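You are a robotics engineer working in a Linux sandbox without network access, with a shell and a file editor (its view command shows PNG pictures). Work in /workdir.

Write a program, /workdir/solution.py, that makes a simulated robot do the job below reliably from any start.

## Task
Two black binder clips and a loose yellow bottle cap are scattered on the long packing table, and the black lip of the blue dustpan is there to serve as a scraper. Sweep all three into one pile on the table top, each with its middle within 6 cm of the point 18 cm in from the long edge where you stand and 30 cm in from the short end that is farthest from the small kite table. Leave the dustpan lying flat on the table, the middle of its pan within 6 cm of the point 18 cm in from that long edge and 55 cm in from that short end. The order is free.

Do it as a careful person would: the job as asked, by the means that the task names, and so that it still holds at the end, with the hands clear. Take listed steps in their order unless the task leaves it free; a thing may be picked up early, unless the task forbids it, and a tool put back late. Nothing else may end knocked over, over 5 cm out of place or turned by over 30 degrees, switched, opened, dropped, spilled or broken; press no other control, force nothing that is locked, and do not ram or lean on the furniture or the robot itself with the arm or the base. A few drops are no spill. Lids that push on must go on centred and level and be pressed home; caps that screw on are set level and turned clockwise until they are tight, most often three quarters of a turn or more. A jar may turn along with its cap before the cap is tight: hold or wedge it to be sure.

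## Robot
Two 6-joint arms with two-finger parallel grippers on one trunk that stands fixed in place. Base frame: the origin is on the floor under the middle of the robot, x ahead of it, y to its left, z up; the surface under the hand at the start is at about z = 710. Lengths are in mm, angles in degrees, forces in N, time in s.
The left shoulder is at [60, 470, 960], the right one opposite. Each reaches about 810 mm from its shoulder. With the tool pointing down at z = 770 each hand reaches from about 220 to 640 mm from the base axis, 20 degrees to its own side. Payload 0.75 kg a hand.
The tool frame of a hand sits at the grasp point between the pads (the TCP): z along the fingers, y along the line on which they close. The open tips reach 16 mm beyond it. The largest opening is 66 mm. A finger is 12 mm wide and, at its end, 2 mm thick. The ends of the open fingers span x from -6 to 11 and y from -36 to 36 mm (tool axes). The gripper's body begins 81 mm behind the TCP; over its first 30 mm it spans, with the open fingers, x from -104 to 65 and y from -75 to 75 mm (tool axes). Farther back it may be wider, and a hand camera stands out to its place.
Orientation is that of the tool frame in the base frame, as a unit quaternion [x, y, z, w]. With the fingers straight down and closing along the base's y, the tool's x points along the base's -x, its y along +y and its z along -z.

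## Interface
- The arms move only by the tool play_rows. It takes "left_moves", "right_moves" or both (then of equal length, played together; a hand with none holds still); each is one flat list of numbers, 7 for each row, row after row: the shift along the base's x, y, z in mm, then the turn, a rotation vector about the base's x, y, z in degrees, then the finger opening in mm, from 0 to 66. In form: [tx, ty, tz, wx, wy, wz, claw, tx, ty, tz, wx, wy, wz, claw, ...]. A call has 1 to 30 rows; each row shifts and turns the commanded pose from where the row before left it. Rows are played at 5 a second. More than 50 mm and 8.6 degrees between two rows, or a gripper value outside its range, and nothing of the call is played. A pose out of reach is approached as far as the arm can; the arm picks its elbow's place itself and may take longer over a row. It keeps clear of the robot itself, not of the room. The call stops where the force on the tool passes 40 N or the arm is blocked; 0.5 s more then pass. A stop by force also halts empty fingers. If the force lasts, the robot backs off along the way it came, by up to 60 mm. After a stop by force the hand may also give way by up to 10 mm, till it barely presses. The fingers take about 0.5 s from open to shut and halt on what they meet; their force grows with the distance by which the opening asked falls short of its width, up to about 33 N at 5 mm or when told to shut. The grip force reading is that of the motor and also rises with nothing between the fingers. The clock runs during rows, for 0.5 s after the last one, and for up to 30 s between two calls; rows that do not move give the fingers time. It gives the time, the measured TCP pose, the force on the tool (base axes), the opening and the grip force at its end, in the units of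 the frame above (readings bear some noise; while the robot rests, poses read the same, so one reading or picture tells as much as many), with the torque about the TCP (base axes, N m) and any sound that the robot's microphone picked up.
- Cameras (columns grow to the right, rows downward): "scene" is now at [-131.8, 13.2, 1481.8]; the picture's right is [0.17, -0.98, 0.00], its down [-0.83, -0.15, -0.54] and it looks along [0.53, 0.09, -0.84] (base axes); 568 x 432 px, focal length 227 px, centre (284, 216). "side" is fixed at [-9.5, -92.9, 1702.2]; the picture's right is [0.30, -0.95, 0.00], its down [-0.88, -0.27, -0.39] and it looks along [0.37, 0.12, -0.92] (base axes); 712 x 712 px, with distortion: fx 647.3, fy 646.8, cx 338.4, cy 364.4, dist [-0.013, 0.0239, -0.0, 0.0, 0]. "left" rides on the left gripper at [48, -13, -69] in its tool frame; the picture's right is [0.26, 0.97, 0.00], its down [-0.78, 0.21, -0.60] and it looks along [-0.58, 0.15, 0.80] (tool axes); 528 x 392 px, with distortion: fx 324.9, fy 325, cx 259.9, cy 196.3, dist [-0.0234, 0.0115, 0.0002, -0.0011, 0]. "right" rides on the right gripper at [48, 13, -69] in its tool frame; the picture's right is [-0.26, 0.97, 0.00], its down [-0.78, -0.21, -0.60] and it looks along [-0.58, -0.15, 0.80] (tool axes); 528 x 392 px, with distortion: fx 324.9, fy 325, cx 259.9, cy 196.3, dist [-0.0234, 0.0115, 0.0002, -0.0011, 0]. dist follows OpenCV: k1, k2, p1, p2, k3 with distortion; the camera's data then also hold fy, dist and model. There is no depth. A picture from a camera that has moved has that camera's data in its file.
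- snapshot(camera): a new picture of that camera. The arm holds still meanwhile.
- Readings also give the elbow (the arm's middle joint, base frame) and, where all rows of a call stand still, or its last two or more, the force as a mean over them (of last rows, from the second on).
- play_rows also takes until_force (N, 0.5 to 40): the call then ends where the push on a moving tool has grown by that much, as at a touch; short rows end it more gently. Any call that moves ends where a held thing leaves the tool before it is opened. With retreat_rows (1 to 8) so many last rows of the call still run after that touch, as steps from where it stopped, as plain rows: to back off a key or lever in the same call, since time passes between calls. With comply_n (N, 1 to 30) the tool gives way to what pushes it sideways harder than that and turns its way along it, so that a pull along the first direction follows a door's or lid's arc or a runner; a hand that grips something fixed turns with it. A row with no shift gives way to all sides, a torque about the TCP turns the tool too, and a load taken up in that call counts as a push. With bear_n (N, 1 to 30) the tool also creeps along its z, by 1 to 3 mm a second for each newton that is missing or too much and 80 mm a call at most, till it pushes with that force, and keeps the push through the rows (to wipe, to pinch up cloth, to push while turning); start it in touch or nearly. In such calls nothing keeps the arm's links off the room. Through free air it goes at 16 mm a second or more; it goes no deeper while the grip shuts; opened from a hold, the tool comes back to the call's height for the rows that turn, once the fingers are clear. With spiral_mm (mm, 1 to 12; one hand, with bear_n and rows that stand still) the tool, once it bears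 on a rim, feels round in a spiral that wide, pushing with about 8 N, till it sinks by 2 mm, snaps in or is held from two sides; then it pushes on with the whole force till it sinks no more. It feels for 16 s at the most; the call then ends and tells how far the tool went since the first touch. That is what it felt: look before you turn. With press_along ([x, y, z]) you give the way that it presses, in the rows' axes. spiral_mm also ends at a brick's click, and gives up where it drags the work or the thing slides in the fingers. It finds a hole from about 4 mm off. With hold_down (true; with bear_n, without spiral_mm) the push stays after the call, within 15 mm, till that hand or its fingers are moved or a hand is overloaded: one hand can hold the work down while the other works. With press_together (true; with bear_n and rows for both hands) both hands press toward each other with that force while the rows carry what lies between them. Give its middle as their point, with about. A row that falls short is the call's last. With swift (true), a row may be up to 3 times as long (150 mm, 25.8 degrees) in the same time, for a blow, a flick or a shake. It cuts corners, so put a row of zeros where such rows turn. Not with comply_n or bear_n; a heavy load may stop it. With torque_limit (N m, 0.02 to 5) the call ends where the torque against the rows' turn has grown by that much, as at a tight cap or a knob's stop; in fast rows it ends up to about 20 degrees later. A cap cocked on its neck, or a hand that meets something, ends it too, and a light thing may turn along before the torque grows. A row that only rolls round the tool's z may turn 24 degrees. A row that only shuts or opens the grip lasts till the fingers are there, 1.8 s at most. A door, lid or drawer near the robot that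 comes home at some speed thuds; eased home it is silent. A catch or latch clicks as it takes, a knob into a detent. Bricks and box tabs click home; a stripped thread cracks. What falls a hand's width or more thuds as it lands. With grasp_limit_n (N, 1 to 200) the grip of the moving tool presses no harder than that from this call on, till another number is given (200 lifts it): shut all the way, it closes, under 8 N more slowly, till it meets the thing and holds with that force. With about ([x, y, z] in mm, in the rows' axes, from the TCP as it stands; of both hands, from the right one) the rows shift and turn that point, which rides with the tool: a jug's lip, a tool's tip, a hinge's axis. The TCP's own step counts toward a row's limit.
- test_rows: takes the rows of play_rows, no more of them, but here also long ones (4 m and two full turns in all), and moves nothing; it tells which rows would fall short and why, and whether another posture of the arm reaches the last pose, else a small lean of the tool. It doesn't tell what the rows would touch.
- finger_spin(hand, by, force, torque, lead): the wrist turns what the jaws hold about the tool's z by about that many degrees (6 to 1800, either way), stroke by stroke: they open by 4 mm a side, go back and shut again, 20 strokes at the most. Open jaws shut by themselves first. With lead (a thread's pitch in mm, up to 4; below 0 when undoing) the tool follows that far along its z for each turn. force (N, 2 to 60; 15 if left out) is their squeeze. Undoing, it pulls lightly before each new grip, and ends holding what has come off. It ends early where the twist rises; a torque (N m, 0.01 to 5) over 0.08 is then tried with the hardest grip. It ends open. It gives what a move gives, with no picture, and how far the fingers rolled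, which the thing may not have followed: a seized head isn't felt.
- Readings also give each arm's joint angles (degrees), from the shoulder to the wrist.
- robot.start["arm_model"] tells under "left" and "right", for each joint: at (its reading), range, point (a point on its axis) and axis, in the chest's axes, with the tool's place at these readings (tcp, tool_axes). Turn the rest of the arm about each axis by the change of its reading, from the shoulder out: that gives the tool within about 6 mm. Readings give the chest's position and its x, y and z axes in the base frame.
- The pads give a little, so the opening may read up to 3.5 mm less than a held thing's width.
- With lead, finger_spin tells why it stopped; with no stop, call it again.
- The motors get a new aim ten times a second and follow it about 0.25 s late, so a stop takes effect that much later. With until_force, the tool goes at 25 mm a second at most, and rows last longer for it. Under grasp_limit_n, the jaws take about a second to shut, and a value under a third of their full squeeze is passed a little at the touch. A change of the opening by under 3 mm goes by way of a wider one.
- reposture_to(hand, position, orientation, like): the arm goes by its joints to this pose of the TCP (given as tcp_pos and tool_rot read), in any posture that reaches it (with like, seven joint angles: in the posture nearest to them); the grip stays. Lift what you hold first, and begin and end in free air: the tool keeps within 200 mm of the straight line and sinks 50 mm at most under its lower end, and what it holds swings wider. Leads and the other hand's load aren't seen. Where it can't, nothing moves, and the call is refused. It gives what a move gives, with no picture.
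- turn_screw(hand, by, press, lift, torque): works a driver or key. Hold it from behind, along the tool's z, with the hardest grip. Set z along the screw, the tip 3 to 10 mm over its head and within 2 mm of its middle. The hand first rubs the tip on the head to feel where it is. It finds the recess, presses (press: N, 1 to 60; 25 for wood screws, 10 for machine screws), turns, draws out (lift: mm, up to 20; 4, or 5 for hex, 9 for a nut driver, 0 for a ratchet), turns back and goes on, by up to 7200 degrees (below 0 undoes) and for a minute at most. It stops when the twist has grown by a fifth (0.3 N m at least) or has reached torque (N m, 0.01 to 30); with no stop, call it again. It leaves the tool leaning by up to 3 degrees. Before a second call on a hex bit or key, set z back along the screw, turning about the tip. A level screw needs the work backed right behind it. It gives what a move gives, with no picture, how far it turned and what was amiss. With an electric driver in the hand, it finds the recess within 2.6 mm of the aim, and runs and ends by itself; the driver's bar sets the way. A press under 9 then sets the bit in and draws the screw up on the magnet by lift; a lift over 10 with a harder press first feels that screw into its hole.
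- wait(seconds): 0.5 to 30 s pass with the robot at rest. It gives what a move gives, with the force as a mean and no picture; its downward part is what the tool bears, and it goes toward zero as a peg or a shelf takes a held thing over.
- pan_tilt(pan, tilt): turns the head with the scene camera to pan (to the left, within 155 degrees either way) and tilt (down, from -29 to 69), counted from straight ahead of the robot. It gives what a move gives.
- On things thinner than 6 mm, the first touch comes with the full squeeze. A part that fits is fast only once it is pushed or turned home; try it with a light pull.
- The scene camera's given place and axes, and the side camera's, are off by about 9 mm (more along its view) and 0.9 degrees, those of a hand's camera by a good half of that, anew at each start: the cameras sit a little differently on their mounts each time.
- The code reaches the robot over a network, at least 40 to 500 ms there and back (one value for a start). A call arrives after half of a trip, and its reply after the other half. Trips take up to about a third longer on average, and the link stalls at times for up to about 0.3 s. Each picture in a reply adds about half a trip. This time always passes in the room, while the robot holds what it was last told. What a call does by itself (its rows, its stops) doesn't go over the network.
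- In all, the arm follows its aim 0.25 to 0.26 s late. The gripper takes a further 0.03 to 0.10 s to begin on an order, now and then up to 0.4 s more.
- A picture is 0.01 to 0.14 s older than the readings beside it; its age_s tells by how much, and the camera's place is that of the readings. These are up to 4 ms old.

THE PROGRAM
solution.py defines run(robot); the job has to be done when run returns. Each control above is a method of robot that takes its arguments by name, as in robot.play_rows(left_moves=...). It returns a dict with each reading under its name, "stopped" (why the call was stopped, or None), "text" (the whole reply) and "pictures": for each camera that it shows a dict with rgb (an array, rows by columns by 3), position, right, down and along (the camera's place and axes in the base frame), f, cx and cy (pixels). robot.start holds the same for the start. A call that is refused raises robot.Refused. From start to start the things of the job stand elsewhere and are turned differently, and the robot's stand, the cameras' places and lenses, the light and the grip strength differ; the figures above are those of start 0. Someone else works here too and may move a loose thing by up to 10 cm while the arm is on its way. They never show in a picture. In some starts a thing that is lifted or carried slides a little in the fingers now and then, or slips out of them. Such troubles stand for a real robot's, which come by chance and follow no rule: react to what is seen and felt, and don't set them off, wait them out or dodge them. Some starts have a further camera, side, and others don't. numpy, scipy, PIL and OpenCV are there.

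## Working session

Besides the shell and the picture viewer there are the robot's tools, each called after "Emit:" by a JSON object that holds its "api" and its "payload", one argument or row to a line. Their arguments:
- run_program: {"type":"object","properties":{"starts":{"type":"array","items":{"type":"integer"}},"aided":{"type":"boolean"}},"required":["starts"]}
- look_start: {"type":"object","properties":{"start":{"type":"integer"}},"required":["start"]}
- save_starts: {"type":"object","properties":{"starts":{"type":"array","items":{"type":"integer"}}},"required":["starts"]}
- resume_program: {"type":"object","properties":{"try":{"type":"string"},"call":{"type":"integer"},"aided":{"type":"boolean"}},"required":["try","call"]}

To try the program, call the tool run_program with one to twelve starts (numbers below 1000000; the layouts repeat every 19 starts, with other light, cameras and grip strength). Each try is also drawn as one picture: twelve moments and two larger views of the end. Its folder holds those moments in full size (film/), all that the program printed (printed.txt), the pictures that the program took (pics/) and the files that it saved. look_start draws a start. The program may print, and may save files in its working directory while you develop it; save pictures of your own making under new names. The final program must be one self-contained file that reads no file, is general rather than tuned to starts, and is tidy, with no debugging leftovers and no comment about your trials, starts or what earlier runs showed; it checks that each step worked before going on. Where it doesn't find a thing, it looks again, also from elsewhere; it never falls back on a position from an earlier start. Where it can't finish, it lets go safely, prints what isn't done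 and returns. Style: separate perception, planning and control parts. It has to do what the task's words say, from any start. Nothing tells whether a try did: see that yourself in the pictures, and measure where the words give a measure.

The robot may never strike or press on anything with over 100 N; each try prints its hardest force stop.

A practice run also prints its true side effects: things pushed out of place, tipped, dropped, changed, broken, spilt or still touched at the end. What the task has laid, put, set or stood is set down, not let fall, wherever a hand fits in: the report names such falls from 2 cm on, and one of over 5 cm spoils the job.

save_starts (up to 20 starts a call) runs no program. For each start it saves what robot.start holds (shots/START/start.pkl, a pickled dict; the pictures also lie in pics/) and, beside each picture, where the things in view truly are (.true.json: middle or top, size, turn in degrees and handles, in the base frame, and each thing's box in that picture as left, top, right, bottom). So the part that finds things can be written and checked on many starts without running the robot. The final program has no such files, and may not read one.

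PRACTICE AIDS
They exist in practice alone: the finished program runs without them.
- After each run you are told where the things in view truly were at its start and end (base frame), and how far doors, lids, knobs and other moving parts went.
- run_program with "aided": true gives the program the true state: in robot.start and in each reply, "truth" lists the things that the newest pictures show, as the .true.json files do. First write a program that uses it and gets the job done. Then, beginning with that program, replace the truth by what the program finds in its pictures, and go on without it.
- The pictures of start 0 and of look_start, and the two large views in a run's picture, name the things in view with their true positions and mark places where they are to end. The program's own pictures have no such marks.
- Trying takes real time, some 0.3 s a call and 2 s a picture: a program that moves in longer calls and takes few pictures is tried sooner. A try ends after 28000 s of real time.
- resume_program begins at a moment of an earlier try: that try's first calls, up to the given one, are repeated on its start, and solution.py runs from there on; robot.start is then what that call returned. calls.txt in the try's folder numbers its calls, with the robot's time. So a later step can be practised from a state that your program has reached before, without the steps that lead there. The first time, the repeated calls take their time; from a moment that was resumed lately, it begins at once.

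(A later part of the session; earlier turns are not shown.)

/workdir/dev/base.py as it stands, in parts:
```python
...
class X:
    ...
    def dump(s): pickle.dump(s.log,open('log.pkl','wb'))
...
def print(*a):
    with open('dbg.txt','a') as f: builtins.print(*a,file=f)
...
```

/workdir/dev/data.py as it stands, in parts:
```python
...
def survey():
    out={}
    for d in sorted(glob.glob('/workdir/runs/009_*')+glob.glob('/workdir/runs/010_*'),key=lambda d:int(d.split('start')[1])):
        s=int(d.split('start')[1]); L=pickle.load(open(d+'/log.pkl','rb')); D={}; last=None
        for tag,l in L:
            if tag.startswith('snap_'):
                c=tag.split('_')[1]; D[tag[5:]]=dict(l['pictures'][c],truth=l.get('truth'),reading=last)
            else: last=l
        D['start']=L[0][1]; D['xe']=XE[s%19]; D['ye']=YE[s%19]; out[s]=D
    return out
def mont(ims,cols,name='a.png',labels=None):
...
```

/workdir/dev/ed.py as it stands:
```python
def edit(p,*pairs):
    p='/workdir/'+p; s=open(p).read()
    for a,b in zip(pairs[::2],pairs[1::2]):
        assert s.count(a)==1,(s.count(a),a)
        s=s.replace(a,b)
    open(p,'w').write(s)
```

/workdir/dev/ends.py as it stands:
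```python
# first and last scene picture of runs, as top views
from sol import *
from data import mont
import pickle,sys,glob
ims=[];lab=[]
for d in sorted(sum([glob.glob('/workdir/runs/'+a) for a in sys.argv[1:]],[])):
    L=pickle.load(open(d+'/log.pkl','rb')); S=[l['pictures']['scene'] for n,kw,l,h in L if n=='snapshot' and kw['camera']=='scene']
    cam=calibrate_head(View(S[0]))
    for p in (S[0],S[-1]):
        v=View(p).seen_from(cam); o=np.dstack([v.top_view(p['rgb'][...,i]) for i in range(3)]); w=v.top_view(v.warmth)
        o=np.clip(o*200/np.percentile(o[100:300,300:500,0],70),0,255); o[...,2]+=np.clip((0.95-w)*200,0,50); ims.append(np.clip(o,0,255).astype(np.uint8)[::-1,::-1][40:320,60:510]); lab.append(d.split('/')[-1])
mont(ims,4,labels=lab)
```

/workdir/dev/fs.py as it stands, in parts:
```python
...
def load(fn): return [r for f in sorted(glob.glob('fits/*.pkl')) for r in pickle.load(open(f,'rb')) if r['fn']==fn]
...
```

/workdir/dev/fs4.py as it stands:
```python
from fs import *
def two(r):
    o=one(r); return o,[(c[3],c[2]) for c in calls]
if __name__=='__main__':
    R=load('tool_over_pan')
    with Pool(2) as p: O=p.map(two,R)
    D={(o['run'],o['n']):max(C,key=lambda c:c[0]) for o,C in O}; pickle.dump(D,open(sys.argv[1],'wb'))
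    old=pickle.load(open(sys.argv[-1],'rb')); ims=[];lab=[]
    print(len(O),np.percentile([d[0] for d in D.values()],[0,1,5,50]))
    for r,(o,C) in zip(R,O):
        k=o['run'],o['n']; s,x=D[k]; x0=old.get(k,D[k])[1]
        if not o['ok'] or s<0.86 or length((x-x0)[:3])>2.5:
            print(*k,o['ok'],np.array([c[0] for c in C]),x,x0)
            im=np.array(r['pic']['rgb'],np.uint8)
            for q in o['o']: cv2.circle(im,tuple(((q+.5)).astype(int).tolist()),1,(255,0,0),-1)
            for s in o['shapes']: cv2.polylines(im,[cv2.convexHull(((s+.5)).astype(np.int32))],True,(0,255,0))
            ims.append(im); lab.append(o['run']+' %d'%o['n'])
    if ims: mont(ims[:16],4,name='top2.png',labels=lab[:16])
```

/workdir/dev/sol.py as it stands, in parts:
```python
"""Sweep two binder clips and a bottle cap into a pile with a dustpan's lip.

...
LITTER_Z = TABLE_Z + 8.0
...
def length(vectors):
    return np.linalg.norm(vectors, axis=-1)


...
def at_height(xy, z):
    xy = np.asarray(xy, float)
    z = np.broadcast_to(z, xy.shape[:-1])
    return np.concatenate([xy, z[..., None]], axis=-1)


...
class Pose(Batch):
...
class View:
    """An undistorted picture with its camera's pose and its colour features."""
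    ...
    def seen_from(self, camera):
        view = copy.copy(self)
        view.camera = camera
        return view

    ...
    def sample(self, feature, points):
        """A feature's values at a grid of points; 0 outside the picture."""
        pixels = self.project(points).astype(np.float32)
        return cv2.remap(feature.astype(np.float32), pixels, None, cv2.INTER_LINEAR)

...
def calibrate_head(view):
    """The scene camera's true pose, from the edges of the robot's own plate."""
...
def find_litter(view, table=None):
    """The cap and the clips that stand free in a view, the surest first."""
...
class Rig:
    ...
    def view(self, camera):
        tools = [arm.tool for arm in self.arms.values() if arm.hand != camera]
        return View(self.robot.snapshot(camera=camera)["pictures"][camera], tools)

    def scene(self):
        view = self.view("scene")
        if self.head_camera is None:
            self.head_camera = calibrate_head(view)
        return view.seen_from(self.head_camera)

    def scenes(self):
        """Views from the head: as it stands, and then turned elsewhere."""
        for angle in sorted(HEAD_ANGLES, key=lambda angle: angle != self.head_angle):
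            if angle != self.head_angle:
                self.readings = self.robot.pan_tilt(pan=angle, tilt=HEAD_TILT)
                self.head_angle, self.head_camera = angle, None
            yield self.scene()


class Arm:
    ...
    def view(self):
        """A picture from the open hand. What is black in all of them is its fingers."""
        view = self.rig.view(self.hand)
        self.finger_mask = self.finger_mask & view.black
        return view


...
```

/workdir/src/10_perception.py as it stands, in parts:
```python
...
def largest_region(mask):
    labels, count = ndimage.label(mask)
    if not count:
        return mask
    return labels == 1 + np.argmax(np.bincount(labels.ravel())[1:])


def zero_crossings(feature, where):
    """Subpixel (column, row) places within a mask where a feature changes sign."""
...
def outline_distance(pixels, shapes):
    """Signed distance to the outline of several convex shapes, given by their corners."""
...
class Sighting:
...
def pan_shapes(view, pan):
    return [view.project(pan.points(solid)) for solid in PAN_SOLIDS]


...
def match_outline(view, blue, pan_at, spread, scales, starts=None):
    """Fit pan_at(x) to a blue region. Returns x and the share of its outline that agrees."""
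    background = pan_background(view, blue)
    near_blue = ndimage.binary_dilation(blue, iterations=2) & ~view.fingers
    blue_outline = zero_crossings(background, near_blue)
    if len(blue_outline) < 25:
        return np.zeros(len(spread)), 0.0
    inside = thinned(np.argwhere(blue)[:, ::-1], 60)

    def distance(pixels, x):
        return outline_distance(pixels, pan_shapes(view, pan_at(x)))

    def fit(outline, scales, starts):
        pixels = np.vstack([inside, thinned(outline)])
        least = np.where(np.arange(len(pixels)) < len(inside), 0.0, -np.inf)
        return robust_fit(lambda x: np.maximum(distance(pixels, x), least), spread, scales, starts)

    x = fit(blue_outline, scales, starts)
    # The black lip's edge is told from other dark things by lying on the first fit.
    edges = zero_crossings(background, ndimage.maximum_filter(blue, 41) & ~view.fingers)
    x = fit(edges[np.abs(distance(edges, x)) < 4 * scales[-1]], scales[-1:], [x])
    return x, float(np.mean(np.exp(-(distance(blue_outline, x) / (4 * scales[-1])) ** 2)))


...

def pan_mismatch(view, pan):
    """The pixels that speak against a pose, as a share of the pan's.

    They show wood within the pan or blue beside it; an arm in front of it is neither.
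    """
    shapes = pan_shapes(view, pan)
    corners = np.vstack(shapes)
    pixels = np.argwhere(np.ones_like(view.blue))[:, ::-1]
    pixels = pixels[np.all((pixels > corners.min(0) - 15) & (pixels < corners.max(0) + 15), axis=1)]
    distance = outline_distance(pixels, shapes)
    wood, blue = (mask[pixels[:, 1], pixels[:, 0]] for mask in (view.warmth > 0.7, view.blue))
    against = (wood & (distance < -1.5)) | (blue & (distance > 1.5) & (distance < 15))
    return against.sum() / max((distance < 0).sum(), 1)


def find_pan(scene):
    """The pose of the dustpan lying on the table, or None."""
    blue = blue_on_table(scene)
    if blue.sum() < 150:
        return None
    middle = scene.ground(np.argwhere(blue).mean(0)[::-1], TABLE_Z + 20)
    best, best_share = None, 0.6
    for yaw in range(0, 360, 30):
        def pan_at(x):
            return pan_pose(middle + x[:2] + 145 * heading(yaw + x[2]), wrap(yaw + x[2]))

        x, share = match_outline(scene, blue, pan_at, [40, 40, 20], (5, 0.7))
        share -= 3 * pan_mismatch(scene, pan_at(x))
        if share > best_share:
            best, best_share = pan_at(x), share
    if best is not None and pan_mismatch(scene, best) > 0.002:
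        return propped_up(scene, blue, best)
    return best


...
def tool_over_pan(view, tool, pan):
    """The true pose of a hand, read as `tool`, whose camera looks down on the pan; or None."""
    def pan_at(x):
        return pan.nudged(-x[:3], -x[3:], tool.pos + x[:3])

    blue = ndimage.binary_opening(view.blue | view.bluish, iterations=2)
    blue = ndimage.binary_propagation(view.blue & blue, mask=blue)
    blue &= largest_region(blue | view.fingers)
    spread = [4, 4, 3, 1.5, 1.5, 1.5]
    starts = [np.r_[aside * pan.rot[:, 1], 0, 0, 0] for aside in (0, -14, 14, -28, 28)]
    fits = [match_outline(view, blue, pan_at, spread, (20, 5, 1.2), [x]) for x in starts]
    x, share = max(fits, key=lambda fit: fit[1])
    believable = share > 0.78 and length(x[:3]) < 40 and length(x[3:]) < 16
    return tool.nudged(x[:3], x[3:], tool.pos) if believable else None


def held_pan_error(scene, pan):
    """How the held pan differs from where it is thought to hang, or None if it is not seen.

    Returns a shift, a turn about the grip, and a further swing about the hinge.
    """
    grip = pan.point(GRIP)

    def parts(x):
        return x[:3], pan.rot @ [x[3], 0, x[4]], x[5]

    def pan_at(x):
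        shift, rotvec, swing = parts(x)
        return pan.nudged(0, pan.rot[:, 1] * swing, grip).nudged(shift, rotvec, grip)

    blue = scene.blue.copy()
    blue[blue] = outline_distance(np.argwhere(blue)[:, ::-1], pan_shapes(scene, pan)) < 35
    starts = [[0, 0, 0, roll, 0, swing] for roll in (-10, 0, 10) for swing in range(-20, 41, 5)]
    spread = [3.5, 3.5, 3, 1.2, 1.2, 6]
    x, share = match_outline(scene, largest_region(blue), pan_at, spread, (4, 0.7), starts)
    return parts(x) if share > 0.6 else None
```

View /workdir/pics/top2.png

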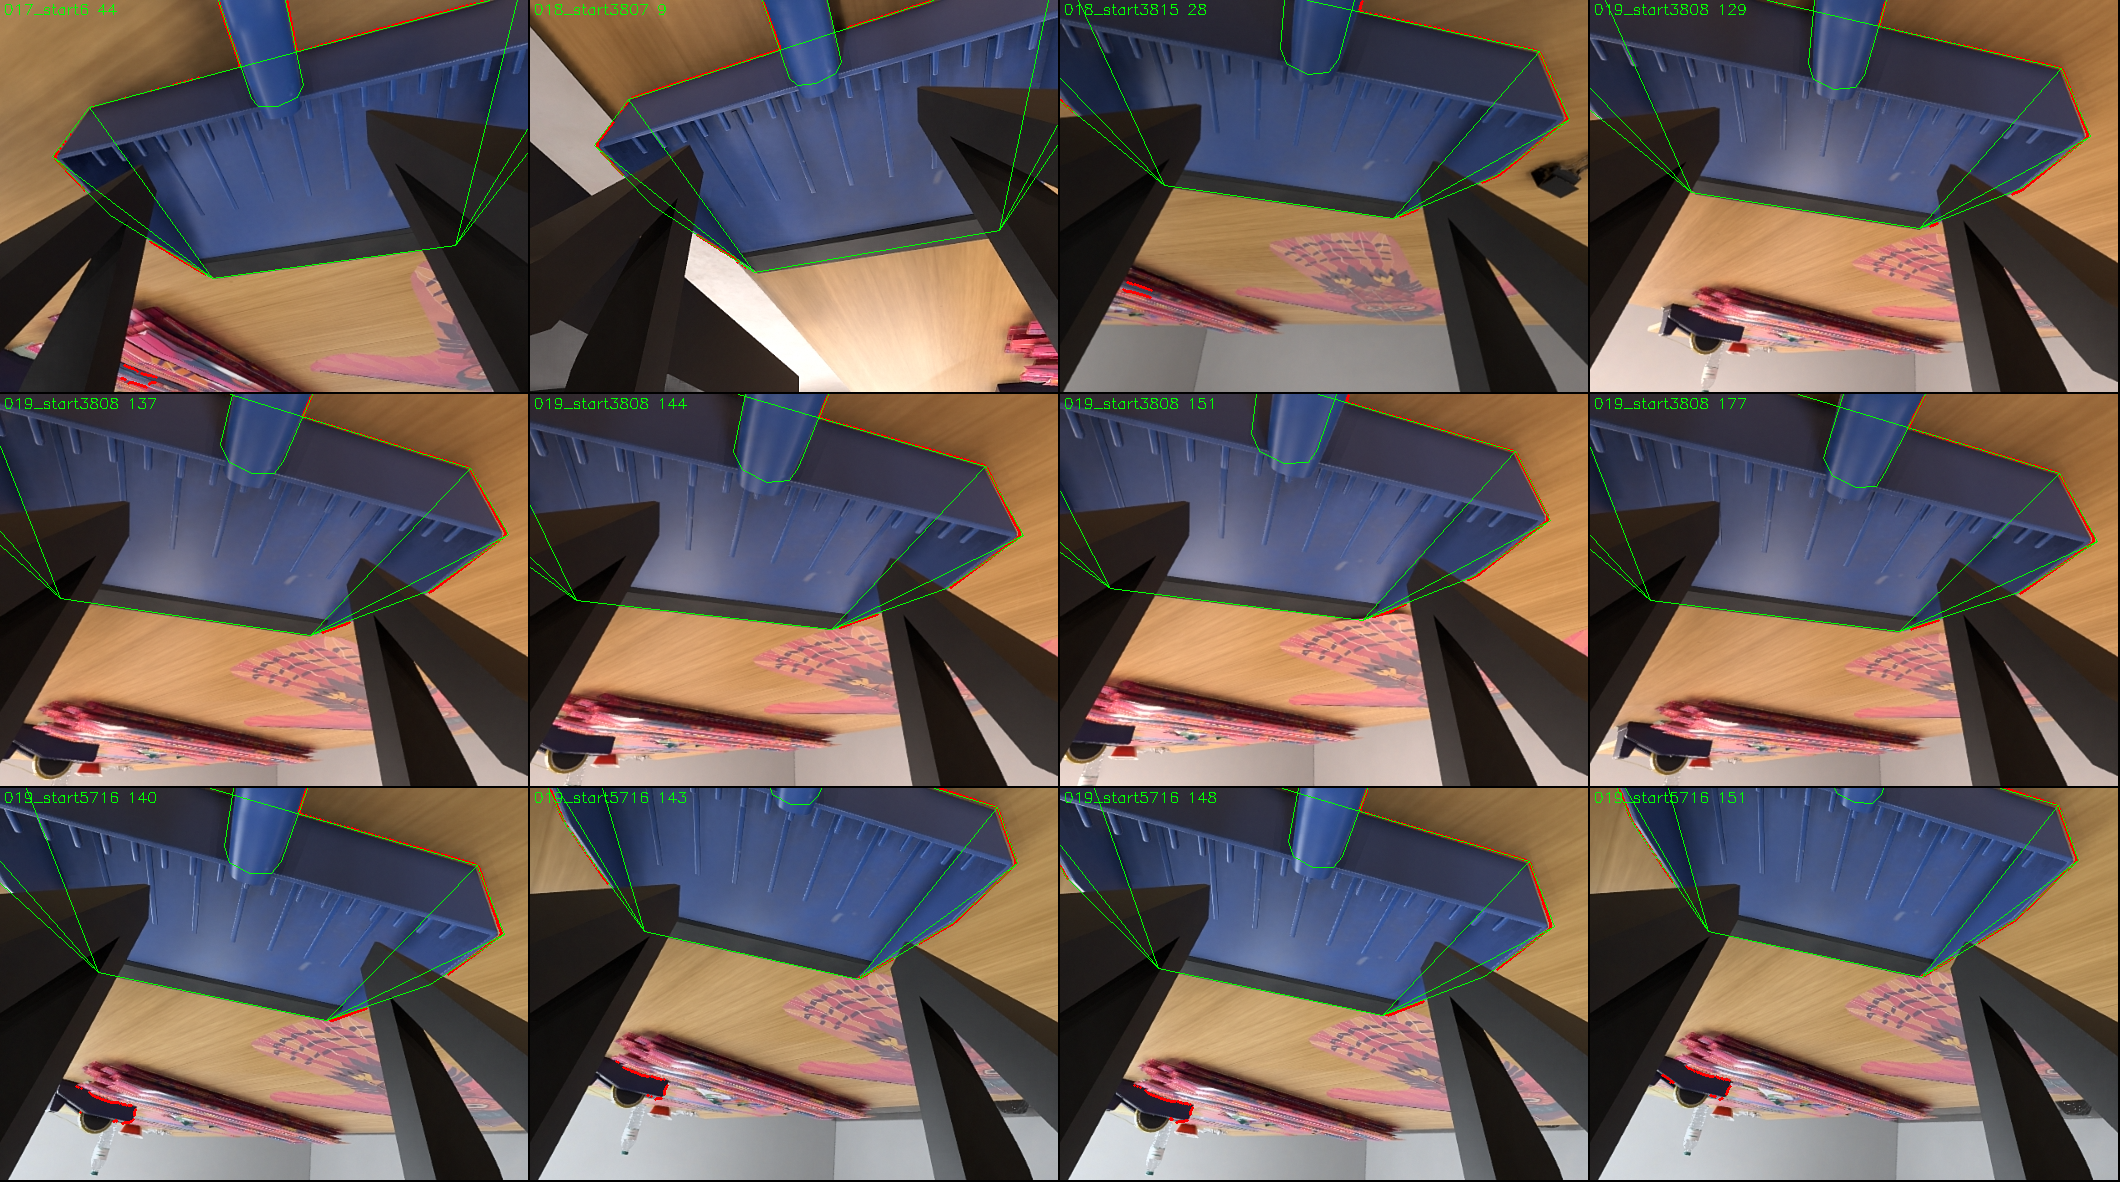

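```bash
cd /workdir/dev && export OMP_NUM_THREADS=1; python - <<'EOF'
from ed import edit
edit('src/10_perception.py',
'''    blue = ndimage.binary_propagation(view.blue & blue, mask=blue)
    blue &= largest_region(blue | view.fingers)
''','''    blue = ndimage.binary_propagation(blue & blue_near(view, pan, 0), mask=blue)
''',
'''    blue = scene.blue.copy()
    blue[blue] = outline_distance(np.argwhere(blue)[:, ::-1], pan_shapes(scene, pan)) < 35
''','''    blue = largest_region(blue_near(scene, pan, 35))
''','match_outline(scene, largest_region(blue), pan_at','match_outline(scene, blue, pan_at',
'''def pan_mismatch(view, pan):
''','''def blue_near(view, pan, margin):
    """The blue within so many pixels of where the pan should be."""
    blue = view.blue.copy()
    blue[blue] = outline_distance(np.argwhere(blue)[:, ::-1], pan_shapes(view, pan)) < margin
    return blue


def pan_mismatch(view, pan):
''',
'''    edges = zero_crossings(background, ndimage.maximum_filter(blue, 41) & ~view.fingers)
    x = fit(edges[np.abs(distance(edges, x)) < 4 * scales[-1]], scales[-1:], [x])
''','''    on_wood = ndimage.maximum_filter(view.chroma > 0.3, 3) & ndimage.maximum_filter(blue, 61)
    edges = zero_crossings(background, near_blue | (on_wood & ~view.fingers))
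    for _ in range(2):
        x = fit(edges[np.abs(distance(edges, x)) < 4 * scales[-1]], scales[-1:], [x])
''')
EOF
./build.sh dev; python fs4.py top_B.pkl top_A.pkl; python fs.py find_pan
```

```text
165 [0.89 0.9  0.91 0.96]
016_start1914 50 True [0.95 0.95 0.95 0.95 0.95] [-5.7  -3.84  0.39 -1.97 -2.44 -2.16] [-8.87 -5.91  0.52 -1.5  -3.06 -1.7 ]
017_start1902 21 True [0.95 0.95 0.95 0.71 0.95] [-4.42  2.22 -2.56 -1.32 -1.04 -2.54] [-1.59  2.44  1.37 -2.1   0.21 -2.15]
018_start3807 9 True [0.99 0.99 0.99 0.99 0.99] [ 0.81 -1.2   1.14  0.43  3.21 -3.41] [-0.4   0.73  4.71  0.12  1.85 -2.99]
018_start3818 30 True [0.94 0.94 0.94 0.67 0.94] [-1.9   1.97 -6.01  1.12 -0.22  2.32] [-1.41  3.83 -0.88  1.65  1.25  1.54]
find_pan 243 failed 0
[[0.84 0.9  1.   1.   1.   0.  ]
 [0.88 0.97 1.   1.   1.   0.  ]
 [0.94 1.   1.   1.   1.   0.  ]
 [0.97 1.   1.   1.   1.   0.  ]
 [0.99 1.   1.   1.   1.   0.  ]]
wrong [[0.31 0.26 0.38 0.49 0.6  0.03]
 [0.46 0.44 0.53 0.6  0.74 0.12]
 [0.81 0.86 0.91 0.95 0.99 0.16]]
016_start1901 66 True [0.84 0.9  1.   1.   1.   0.  ] [ 5.23  2.54 15.23] 226
016_start1901 62 True [0.84 0.9  1.   1.   1.   0.  ] [ 5.17  2.43 15.23] 225
016_start1901 64 True [0.84 0.91 1.   1.   1.   0.  ] [ 5.12  2.34 15.23] 225
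017_start1901 85 True [0.87 0.95 1.   1.   1.   0.  ] [ 5.28  1.82 15.57] 197
017_start1901 75 True [0.87 0.95 1.   1.   1.   0.  ] [ 5.26  1.86 15.59] 199
019_start3813 25 True [0.88 1.   1.   1.   1.   0.  ] [ 5.31  2.28 15.5 ] 281
015_start12 34 True [0.91 1.   1.   1.   1.   0.  ] [ 0.38 -0.5  30.53] 186
018_start3816 75 True [0.92 1.   1.   1.   1.   0.  ] [ 4.95  1.57 14.53] 223
016_start1900 82 True [0.92 1.   1.   1.   1.   0.  ] [ 3.56  4.27 29.16] 231
```

```bash
cd /workdir/dev && export OMP_NUM_THREADS=1; python fs.py held_pan_error; grep -v '^ *[0-9]* *[0-9.]*     [lr] ' ../runs/019_start5716/dbg.txt | grep -v ' hold ' | cut -c1-170;  grep -v '^ *[0-9]* *[0-9.]*     [lr] ' ../runs/019_start3808/dbg.txt | tail -22| cut -c1-170; grep -B3 -A3 'row 6' ../runs/019_start3808/dbg.txt | cut -c1-150
```

```text
held_pan_error 969 failed 0
[[0.81 0.81 0.85 0.91 1.   0.  ]
 [0.95 0.97 0.99 1.   1.   0.  ]
 [0.97 0.99 1.   1.   1.   0.  ]
 [0.99 1.   1.   1.   1.   0.  ]
 [1.   1.   1.   1.   1.   0.1 ]]
019_start5716 111 True [0.81 0.81 0.85 0.91 1.   0.1 ] [ 3.63  5.39  1.32 -0.44 -1.66  3.52] 116
015_start17 75 True [0.91 0.94 0.98 1.   1.   0.  ] [-2.34 -5.68 -0.12 -2.32 -1.31 -2.59] 115
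019_start3811 60 True [0.93 0.93 0.99 1.   1.   0.  ] [-8.25 -6.78  1.93  0.08  1.45 -0.98] 148
016_start1911 72 True [0.93 0.92 0.96 1.   1.   0.  ] [-14.09  -4.59   3.34   1.35   2.74   0.11] 157
017_start1901 117 True [0.93 1.   1.   1.   1.   0.  ] [-5.15  1.18 -3.92  2.   -0.6  -0.02] 203
015_start107 57 True [0.93 0.95 1.   1.   1.   0.  ] [-4.69 -6.86  0.32  0.99  2.38 41.94] 153
015_start16 40 True [0.94 0.96 0.99 1.   1.   0.  ] [-6.73  3.37 -4.07  1.4   1.02 -1.82] 159
019_start3803 51 True [0.94 0.94 0.99 1.   1.   0.  ] [-8.63 -2.74  4.03  0.13  0.75  0.49] 148
019_start3808 204 True [0.94 0.97 0.99 1.   1.   0.  ] [ 3.74 -2.35 -3.42 -1.12 -0.65  4.36] 181
  5   9.1 TABLE pile (354.2,88.8) yaw 0.30
  6   9.1 SEEN cap(272,-21):136 clip(507,100):153 clip(259,323):253
  6   9.1 PICK right lean 8 slide 35 pan lip (311,-221) yaw 89.5
  9  20.2   over (-1.3,2.1,-2.0) (-0.6,0.6,-5.1)
 16  31.1 PRINT Trying again: the right arm stopped: stopped in row 11 (right hand): the held thing left the tool; the commanded pose is now the measured one
 20  35.7 SEEN cap(272,-21):137 clip(507,101):153 clip(259,323):253
 20  35.7 PICK right lean 8 slide 0 pan lip (347,-215) yaw 89.7
 23  44.9   over (-2.2,2.0,-0.4) (-0.9,0.9,-4.9)
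 30  55.2 SEEN cap(273,-21):136 clip(507,100):153 clip(259,323):253
 30  55.2 LAY right lip (355,-279) yaw -90 lean 8 slide (0)
 40  85.3 SEEN cap(272,-21):136 clip(507,100):153 clip(259,323):253
 40  85.3 PICK left lean 24 slide 0 pan lip (360,-272) yaw -90.6
 43  93.1   over (2.4,5.8,-1.5) (-0.4,0.0,0.1)
 52 104.7 SEEN cap(272,-21):136 clip(507,100):153 clip(259,324):253
 52 104.7 SWEEP left drag (186,303)->(328,275) yaw 179 pitch 39 skew 11 bank 0 score 44 exp (272,-21) (507,100) (348,311)
 63 126.1 SEEN cap(272,-21):136 clip(361,308):219 clip(508,100):154
 63 126.1 SWEEP left drag (333,372)->(314,105) yaw 107 pitch 47 skew 21 bank 0 score 166 exp (272,-21) (368,103) (508,100)
 75 156.1 SEEN cap(272,-21):136 clip(507,101):153 clip(363,108):21
 75 156.1 SWEEP left drag (275,-86)->(339,24) yaw -120 pitch 31 skew 0 bank 0 score 134 exp (329,77) (507,101) (363,108)
 87 180.1 SEEN cap(328,73):30 clip(363,107):20 clip(509,101):154
 87 180.1 SWEEP left push (518,159)->(504,69) yaw -87 pitch 39 skew 11 bank 0 score -71 exp (328,73) (363,107) (504,56)
 98 195.0 SEEN cap(328,73):30 clip(363,107):20 clip(510,37):164
 98 195.0 SWEEP left drag (606,61)->(423,141) yaw -23 pitch 31 skew 0 bank -5 score 44 exp (328,73) (363,107) (378,96)
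109 214.7 SEEN cap(329,74):29 clip(326,120):42 clip(381,98):28
109 214.7 LAY left lip (503,-213) yaw -45 lean 24 slide (0)
118 233.3 SEEN cap(328,74):29 clip(326,121):42 clip(379,99):26
118 233.3 PICK right lean 8 slide 0 pan lip (520,-229) yaw -48.6
121 240.1   over (-0.6,1.2,-1.6) (1.0,-0.0,-5.0)
128 250.9 SEEN cap(328,74):30 clip(325,121):43 clip(379,99):26
128 250.9 LAY right lip (446,-263) yaw -60 lean 8 slide (0)
137 269.5 SEEN cap(328,74):29 clip(326,121):42 clip(379,99):26
137 269.5 PICK left lean 24 slide 0 pan lip (445,-259) yaw -60.6
140 274.3   over None
143 276.6   over None
143 276.6 PRINT Trying again: the dustpan is not under the hand
145 280.8 SEEN cap(329,74):29 clip(326,120):42 clip(379,99):26
145 280.8 PICK left lean 24 slide 0 pan lip (445,-259) yaw -60.6
148 285.5   over None
151 287.7   over (2.5,10.7,-3.1) (-0.6,0.7,-1.8)
158 298.1 SEEN cap(328,74):29 clip(325,121):43 clip(379,99):26
158 298.1 SWEEP left drag (264,154)->(330,119) yaw 151 pitch 47 skew 0 bank 0 score 97 exp (339,68) (346,110) (379,99)
172 330.0 SEEN cap(338,69):25 clip(409,94):54 clip(358,115):26
172 330.0 SWEEP left drag (505,44)->(480,138) yaw -75 pitch 39 skew 0 bank -5 score -68 exp (338,69) (397,137) (355,126)
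184 350.8 SEEN cap(338,69):25 clip(406,150):79 clip(339,131):45
184 350.8 SWEEP left drag (318,194)->(342,124) yaw 108 pitch 55 skew 0 bank 0 score 89 exp (338,69) (412,130) (348,108)
196 371.0 SEEN cap(338,69):25 clip(413,123):68 clip(346,113):25
196 371.0 SWEEP left drag (499,128)->(429,54) yaw 35 pitch 39 skew -11 bank 5 score 21 exp (338,69) (378,90) (346,113)
207 387.6 SEEN cap(339,69):24 clip(375,90):21 clip(325,107):34
207 387.6 LAY left lip (386,-275) yaw -75 lean 24 slide (0)
216 404.9 SEEN cap(339,72):22 clip(374,89):19 clip(325,108):35
216 404.9 PRINT The clips and the cap are in the pile, and the dustpan lies at its place.
216 404.9 END  pan middle (2,7)
165 295.9 LAY right lip (462,-263) yaw -60 lean 8 slide (0)
167 300.6   hold (-1.3,-2.4,2.8) (0.5,-0.8,0.2) hinge 37.0
174 314.2 SEEN cap(371,68):36 clip(400,69):20 clip(352,136):67
174 314.2 PICK left lean 24 slide 0 pan lip (453,-258) yaw -61.8
177 318.7   over (-6.5,14.1,18.6) (-3.1,3.6,-5.1)
179 322.5 PRINT Trying again: the left arm stopped: stopped in row 4 (left hand): the force on the tool passed its limit at 40 N (the readings are from after the stop); t
181 326.2 SEEN cap(371,68):36 clip(400,69):20 clip(352,136):67
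181 326.2 PICK left lean 24 slide 0 pan lip (467,-270) yaw -60.2
184 330.8   over (-3.1,2.4,0.9) (1.3,-0.9,-2.7)
191 339.7   hold (0.1,-3.7,6.4) (0.8,-1.4,0.3) hinge 39.5
191 339.7 SEEN cap(371,68):36 clip(400,68):21 clip(352,136):67
191 339.7 SWEEP left drag (277,138)->(361,90) yaw 150 pitch 55 skew 0 bank 0 score 95 exp (380,63) (400,68) (393,112)
194 347.8   hold (-5.0,-1.1,-4.6) (-1.0,0.6,-1.0) hinge 42.4
201 356.0   hold (-3.4,3.8,0.3) (1.0,-0.5,0.8) hinge 35.8
203 364.5 PRINT Trying again: the left arm stopped: stopped in row 6 (left hand): the force on the tool passed its limit at 40 N (the readings are from after the stop); t
204 364.5   hold (3.7,-2.3,-3.4) (-1.2,0.4,0.4) hinge 40.1
204 364.5 SEEN cap(380,63):34 clip(409,61):29 clip(398,116):26
204 364.5 LAY left lip (462,-263) yaw -60 lean 24 slide (0)
206 367.3   hold (4.2,-1.0,5.2) (0.5,-0.9,-0.1) hinge 43.3
213 379.1 SEEN cap(379,63):34 clip(409,61):29 clip(398,116):26
213 379.1 PRINT The clips and the cap are in the pile, and the dustpan lies at its place.
213 379.1 END  pan middle (2,-2)
200 356.0     l 6 tcp(438,49,975) op22 F12
201 356.0   hold (-3.4,3.8,0.3) (1.0,-0.5,0.8) hinge 35.8
202 362.8     l 30 tcp(441,129,969) op22 F35
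203 364.5     l 30 tcp(440,131,963) op22 F34 STOP stopped in row 6 (left hand): the force on the tool passed its limit at 40 N (the readings are from 
203 364.5 PRINT Trying again: the left arm stopped: stopped in row 6 (left hand): the force on the tool passed its limit at 40 N (the readings are fro
204 364.5   hold (3.7,-2.3,-3.4) (-1.2,0.4,0.4) hinge 40.1
204 364.5 SEEN cap(380,63):34 clip(409,61):29 clip(398,116):26
204 364.5 LAY left lip (462,-263) yaw -60 lean 24 slide (0)
```

```bash
cd /workdir/dev && cat data.py | head -60; cat > wires.py <<'EOF'
from sol import *
from data import mont
import pickle,glob
S=[]
for d in sorted(glob.glob('../runs/01[2-57]*')):
    L=pickle.load(open(d+'/log.pkl','rb')); cam=None; last=[]
    for n,kw,l,h in L:
        if n=='pan_tilt': cam=None
        if n=='snapshot' and kw['camera']=='scene':
            C=[t for t in l.get('truth',[]) if t['name']=='binder clip']; C=[t for t in C if not any(length(np.subtract(t['centre'],q))<5 for q in last)]
            if cam is not None and not C: continue
            v=View(l['pictures']['scene']); cam=cam or calibrate_head(v); v=v.seen_from(cam); F=find_litter(v)
            for t in C:
                m=sorted([s for s in F if s.kind=='clip' and length(s.xy-t['centre'][:2])<28],key=lambda s:abs(length(s.xy-t['centre'][:2])-17))
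                if m: last.append(t['centre']); S.append(dict(run=d,pic=l['pictures']['scene'],cam=(cam.pos,cam.rot),xy=m[0].xy,true=np.array(t['centre'][:2]),yaw=t['yaw'],others=[(s.kind,s.xy) for s in F if s is not m[0]]))
pickle.dump(S,open('wires.pkl','wb')); print(len(S)); print(np.percentile([length(s['xy']-s['true']) for s in S],[0,5,50,95,100]))
ims=[]
for s in S[::len(S)//40][:40]:
    v=View(s['pic']).seen_from(Pose(*s['cam'])); g=s['xy']+np.moveaxis(np.indices((160,160)),0,-1)*-0.75+60
    im=np.dstack([v.sample(s['pic']['rgb'][...,i],at_height(g,LITTER_Z)) for i in range(3)]).astype(np.uint8).copy()
    e=s['xy']+55*(s['true']-s['xy'])/length(s['true']-s['xy']); cv2.circle(im,tuple((((s['xy']+60-e)/.75)[::-1]).astype(int).tolist()),3,(0,255,0),-1); ims.append(im)
mont(ims,10)
EOF
python wires.py
```

```text
import pickle,glob,numpy as np,cv2
XE=[220,170,220,220,170,220,220,170,220,220,170,220,220,220,220,270,170,120,220]
YE=[440,340,340,440,390,440,540,390,390,390,390,390,440,440,340,490,390,440,440]
def survey():
    out={}
    for d in sorted(glob.glob('/workdir/runs/009_*')+glob.glob('/workdir/runs/010_*'),key=lambda d:int(d.split('start')[1])):
        s=int(d.split('start')[1]); L=pickle.load(open(d+'/log.pkl','rb')); D={}; last=None
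        for tag,l in L:
            if tag.startswith('snap_'):
                c=tag.split('_')[1]; D[tag[5:]]=dict(l['pictures'][c],truth=l.get('truth'),reading=last)
            else: last=l
        D['start']=L[0][1]; D['xe']=XE[s%19]; D['ye']=YE[s%19]; out[s]=D
    return out
def mont(ims,cols,name='a.png',labels=None):
    h=max(i.shape[0] for i in ims); w=max(i.shape[1] for i in ims); o=[]
    for k,i in enumerate(ims):
        c=np.zeros((h+2,w+2,3),np.uint8); c[:i.shape[0],:i.shape[1]]=i if i.ndim==3 else i[...,None]
        if labels is not None: cv2.putText(c,str(labels[k]),(3,14),0,.5,(0,255,0),1)
        o.append(c)
    while len(o)%cols: o.append(o[0]*0)
    cv2.imwrite('/workdir/pics/'+name,np.vstack([np.hstack(o[i:i+cols]) for i in range(0,len(o),cols)])[...,::-1])
306
[ 9.53573048 12.24886823 15.23551279 18.54617718 22.52832769]
```

View /workdir/pics/a.png

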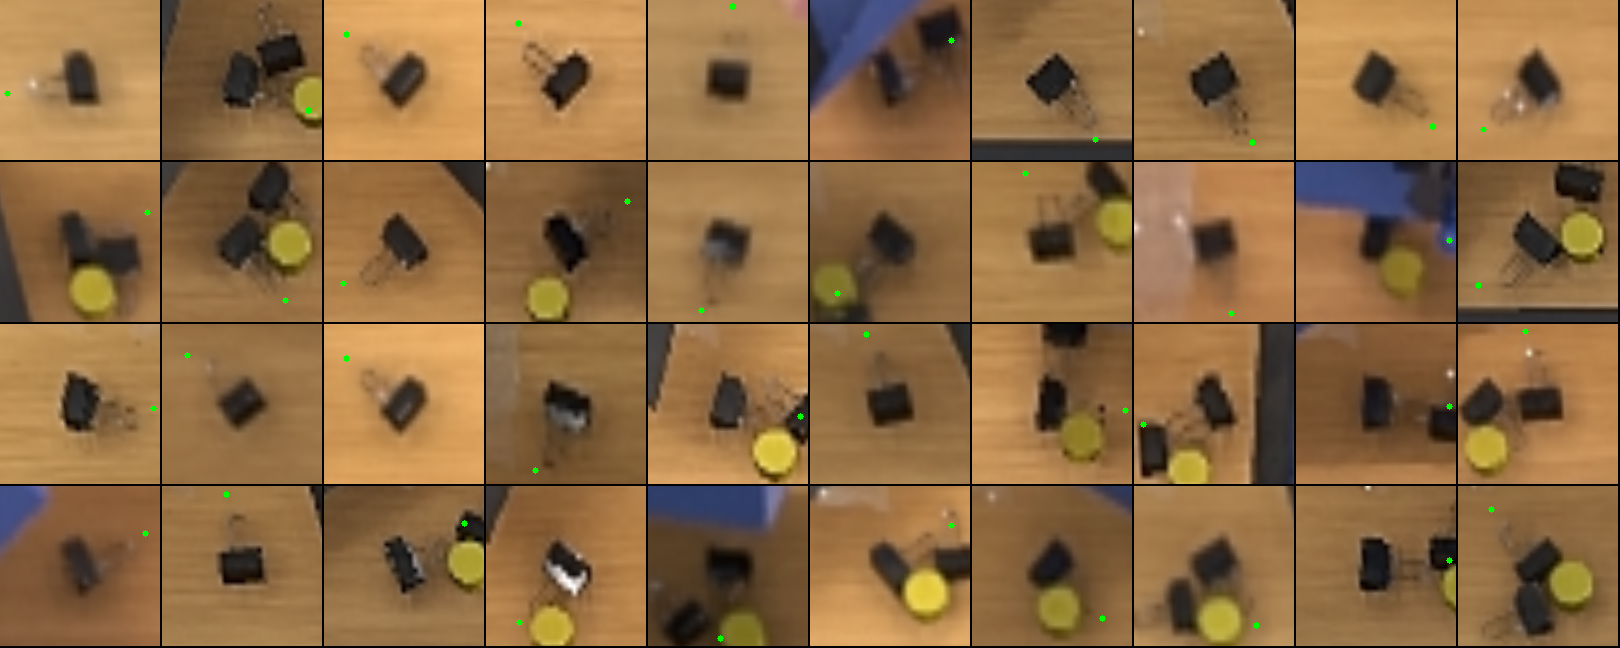

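```bash
cd /workdir/dev && for d in ../runs/01[89]*; do echo "$(basename $d) $(grep -c SWEEP $d/dbg.txt) $(grep SEEN $d/dbg.txt | sed 's/.*SEEN//; s/[a-z]*([-0-9,]*)://g; s/ /,/g' | python -c "
import sys,numpy as np
L=[sorted(map(int,l.strip().strip(',').split(','))) for l in sys.stdin]; o=[L[0]]
for l in L:
    if len(l)!=len(o[-1]) or np.abs(np.subtract(l,o[-1])).max()>3: o.append(l)
print(*['/'.join(map(str,l)) for l in o[1:]])")"; done; python ends.py '01[89]*16' '01[89]*05' '01[89]*07' '01[89]*17' '019*08'
```

```text
018_start3801 5 17/116/137 17/116/122 17/39/116 17/39 17/39/114 17/38/38 16/21/39
018_start3802 4 25/126/136 11/27/126 14/27/42 15/16/26
018_start3804 3 9/128/137 9/27/127 10/22/29
018_start3805 3 17/124/134 16/22/124 18/28/28
018_start3807 3 15/137/230 12/21/230 27/31/43
018_start3809 3 21/128/181 20/23/128 24/25/26
018_start3812 3 22/117/135 21/22/136 20/22/32
018_start3814 4 20/136/240 18/27/240 17/27/221 14/23/28 16/20/33 17/22/27
018_start3815 5 15/134/140 14/24/141 6/27/52 9/30/44 18/31/34
018_start3816 9 151/155/252 17/155/252 17/25/155 17/24/151 28/31/36 25/25/55 22/25/35 14/42/53 18/33/39
018_start3817 5 30/147/191 30/191 27/51/143 26/33/51 9/21/61 13/31/34
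018_start3818 3 20/149/167 16/18/149 15/20/21
019_start3800 3 7/136/136 8/23/137 8/22/26
019_start3803 4 28/121/214 16/34/121 16/24/36 17/20/32
019_start3806 3 19/132/162 12/18/132 20/25/29
019_start3808 8 134/231/259 23/92/259 29/54/92 21/30/54 16/23/65 27/37/64 21/36/67 26/29/34
019_start3810 4 24/90/138 23/26/90 22/25/37 21/23/30
019_start3811 3 28/120/218 7/25/218 6/25/26
019_start3813 3 25/134/171 26/26/171 21/24/25
019_start5701 5 12/115/137 12/90/115 12/28/116 12/28 12/28/114 11/28/35 13/17/28
019_start5702 4 26/125/135 26/38/126 22/36/40 12/20/29
019_start5705 3 19/122/134 18/22/122 22/24/29
019_start5716 9 136/154/219 21/136/153 20/30/154 20/30/164 28/29/42 25/26/54 25/45/79 25/25/68 21/24/34
019_start5717 6 23/154/191 23/133/192 23/29/191 30/31/50 8/22/61 18/31/34
```

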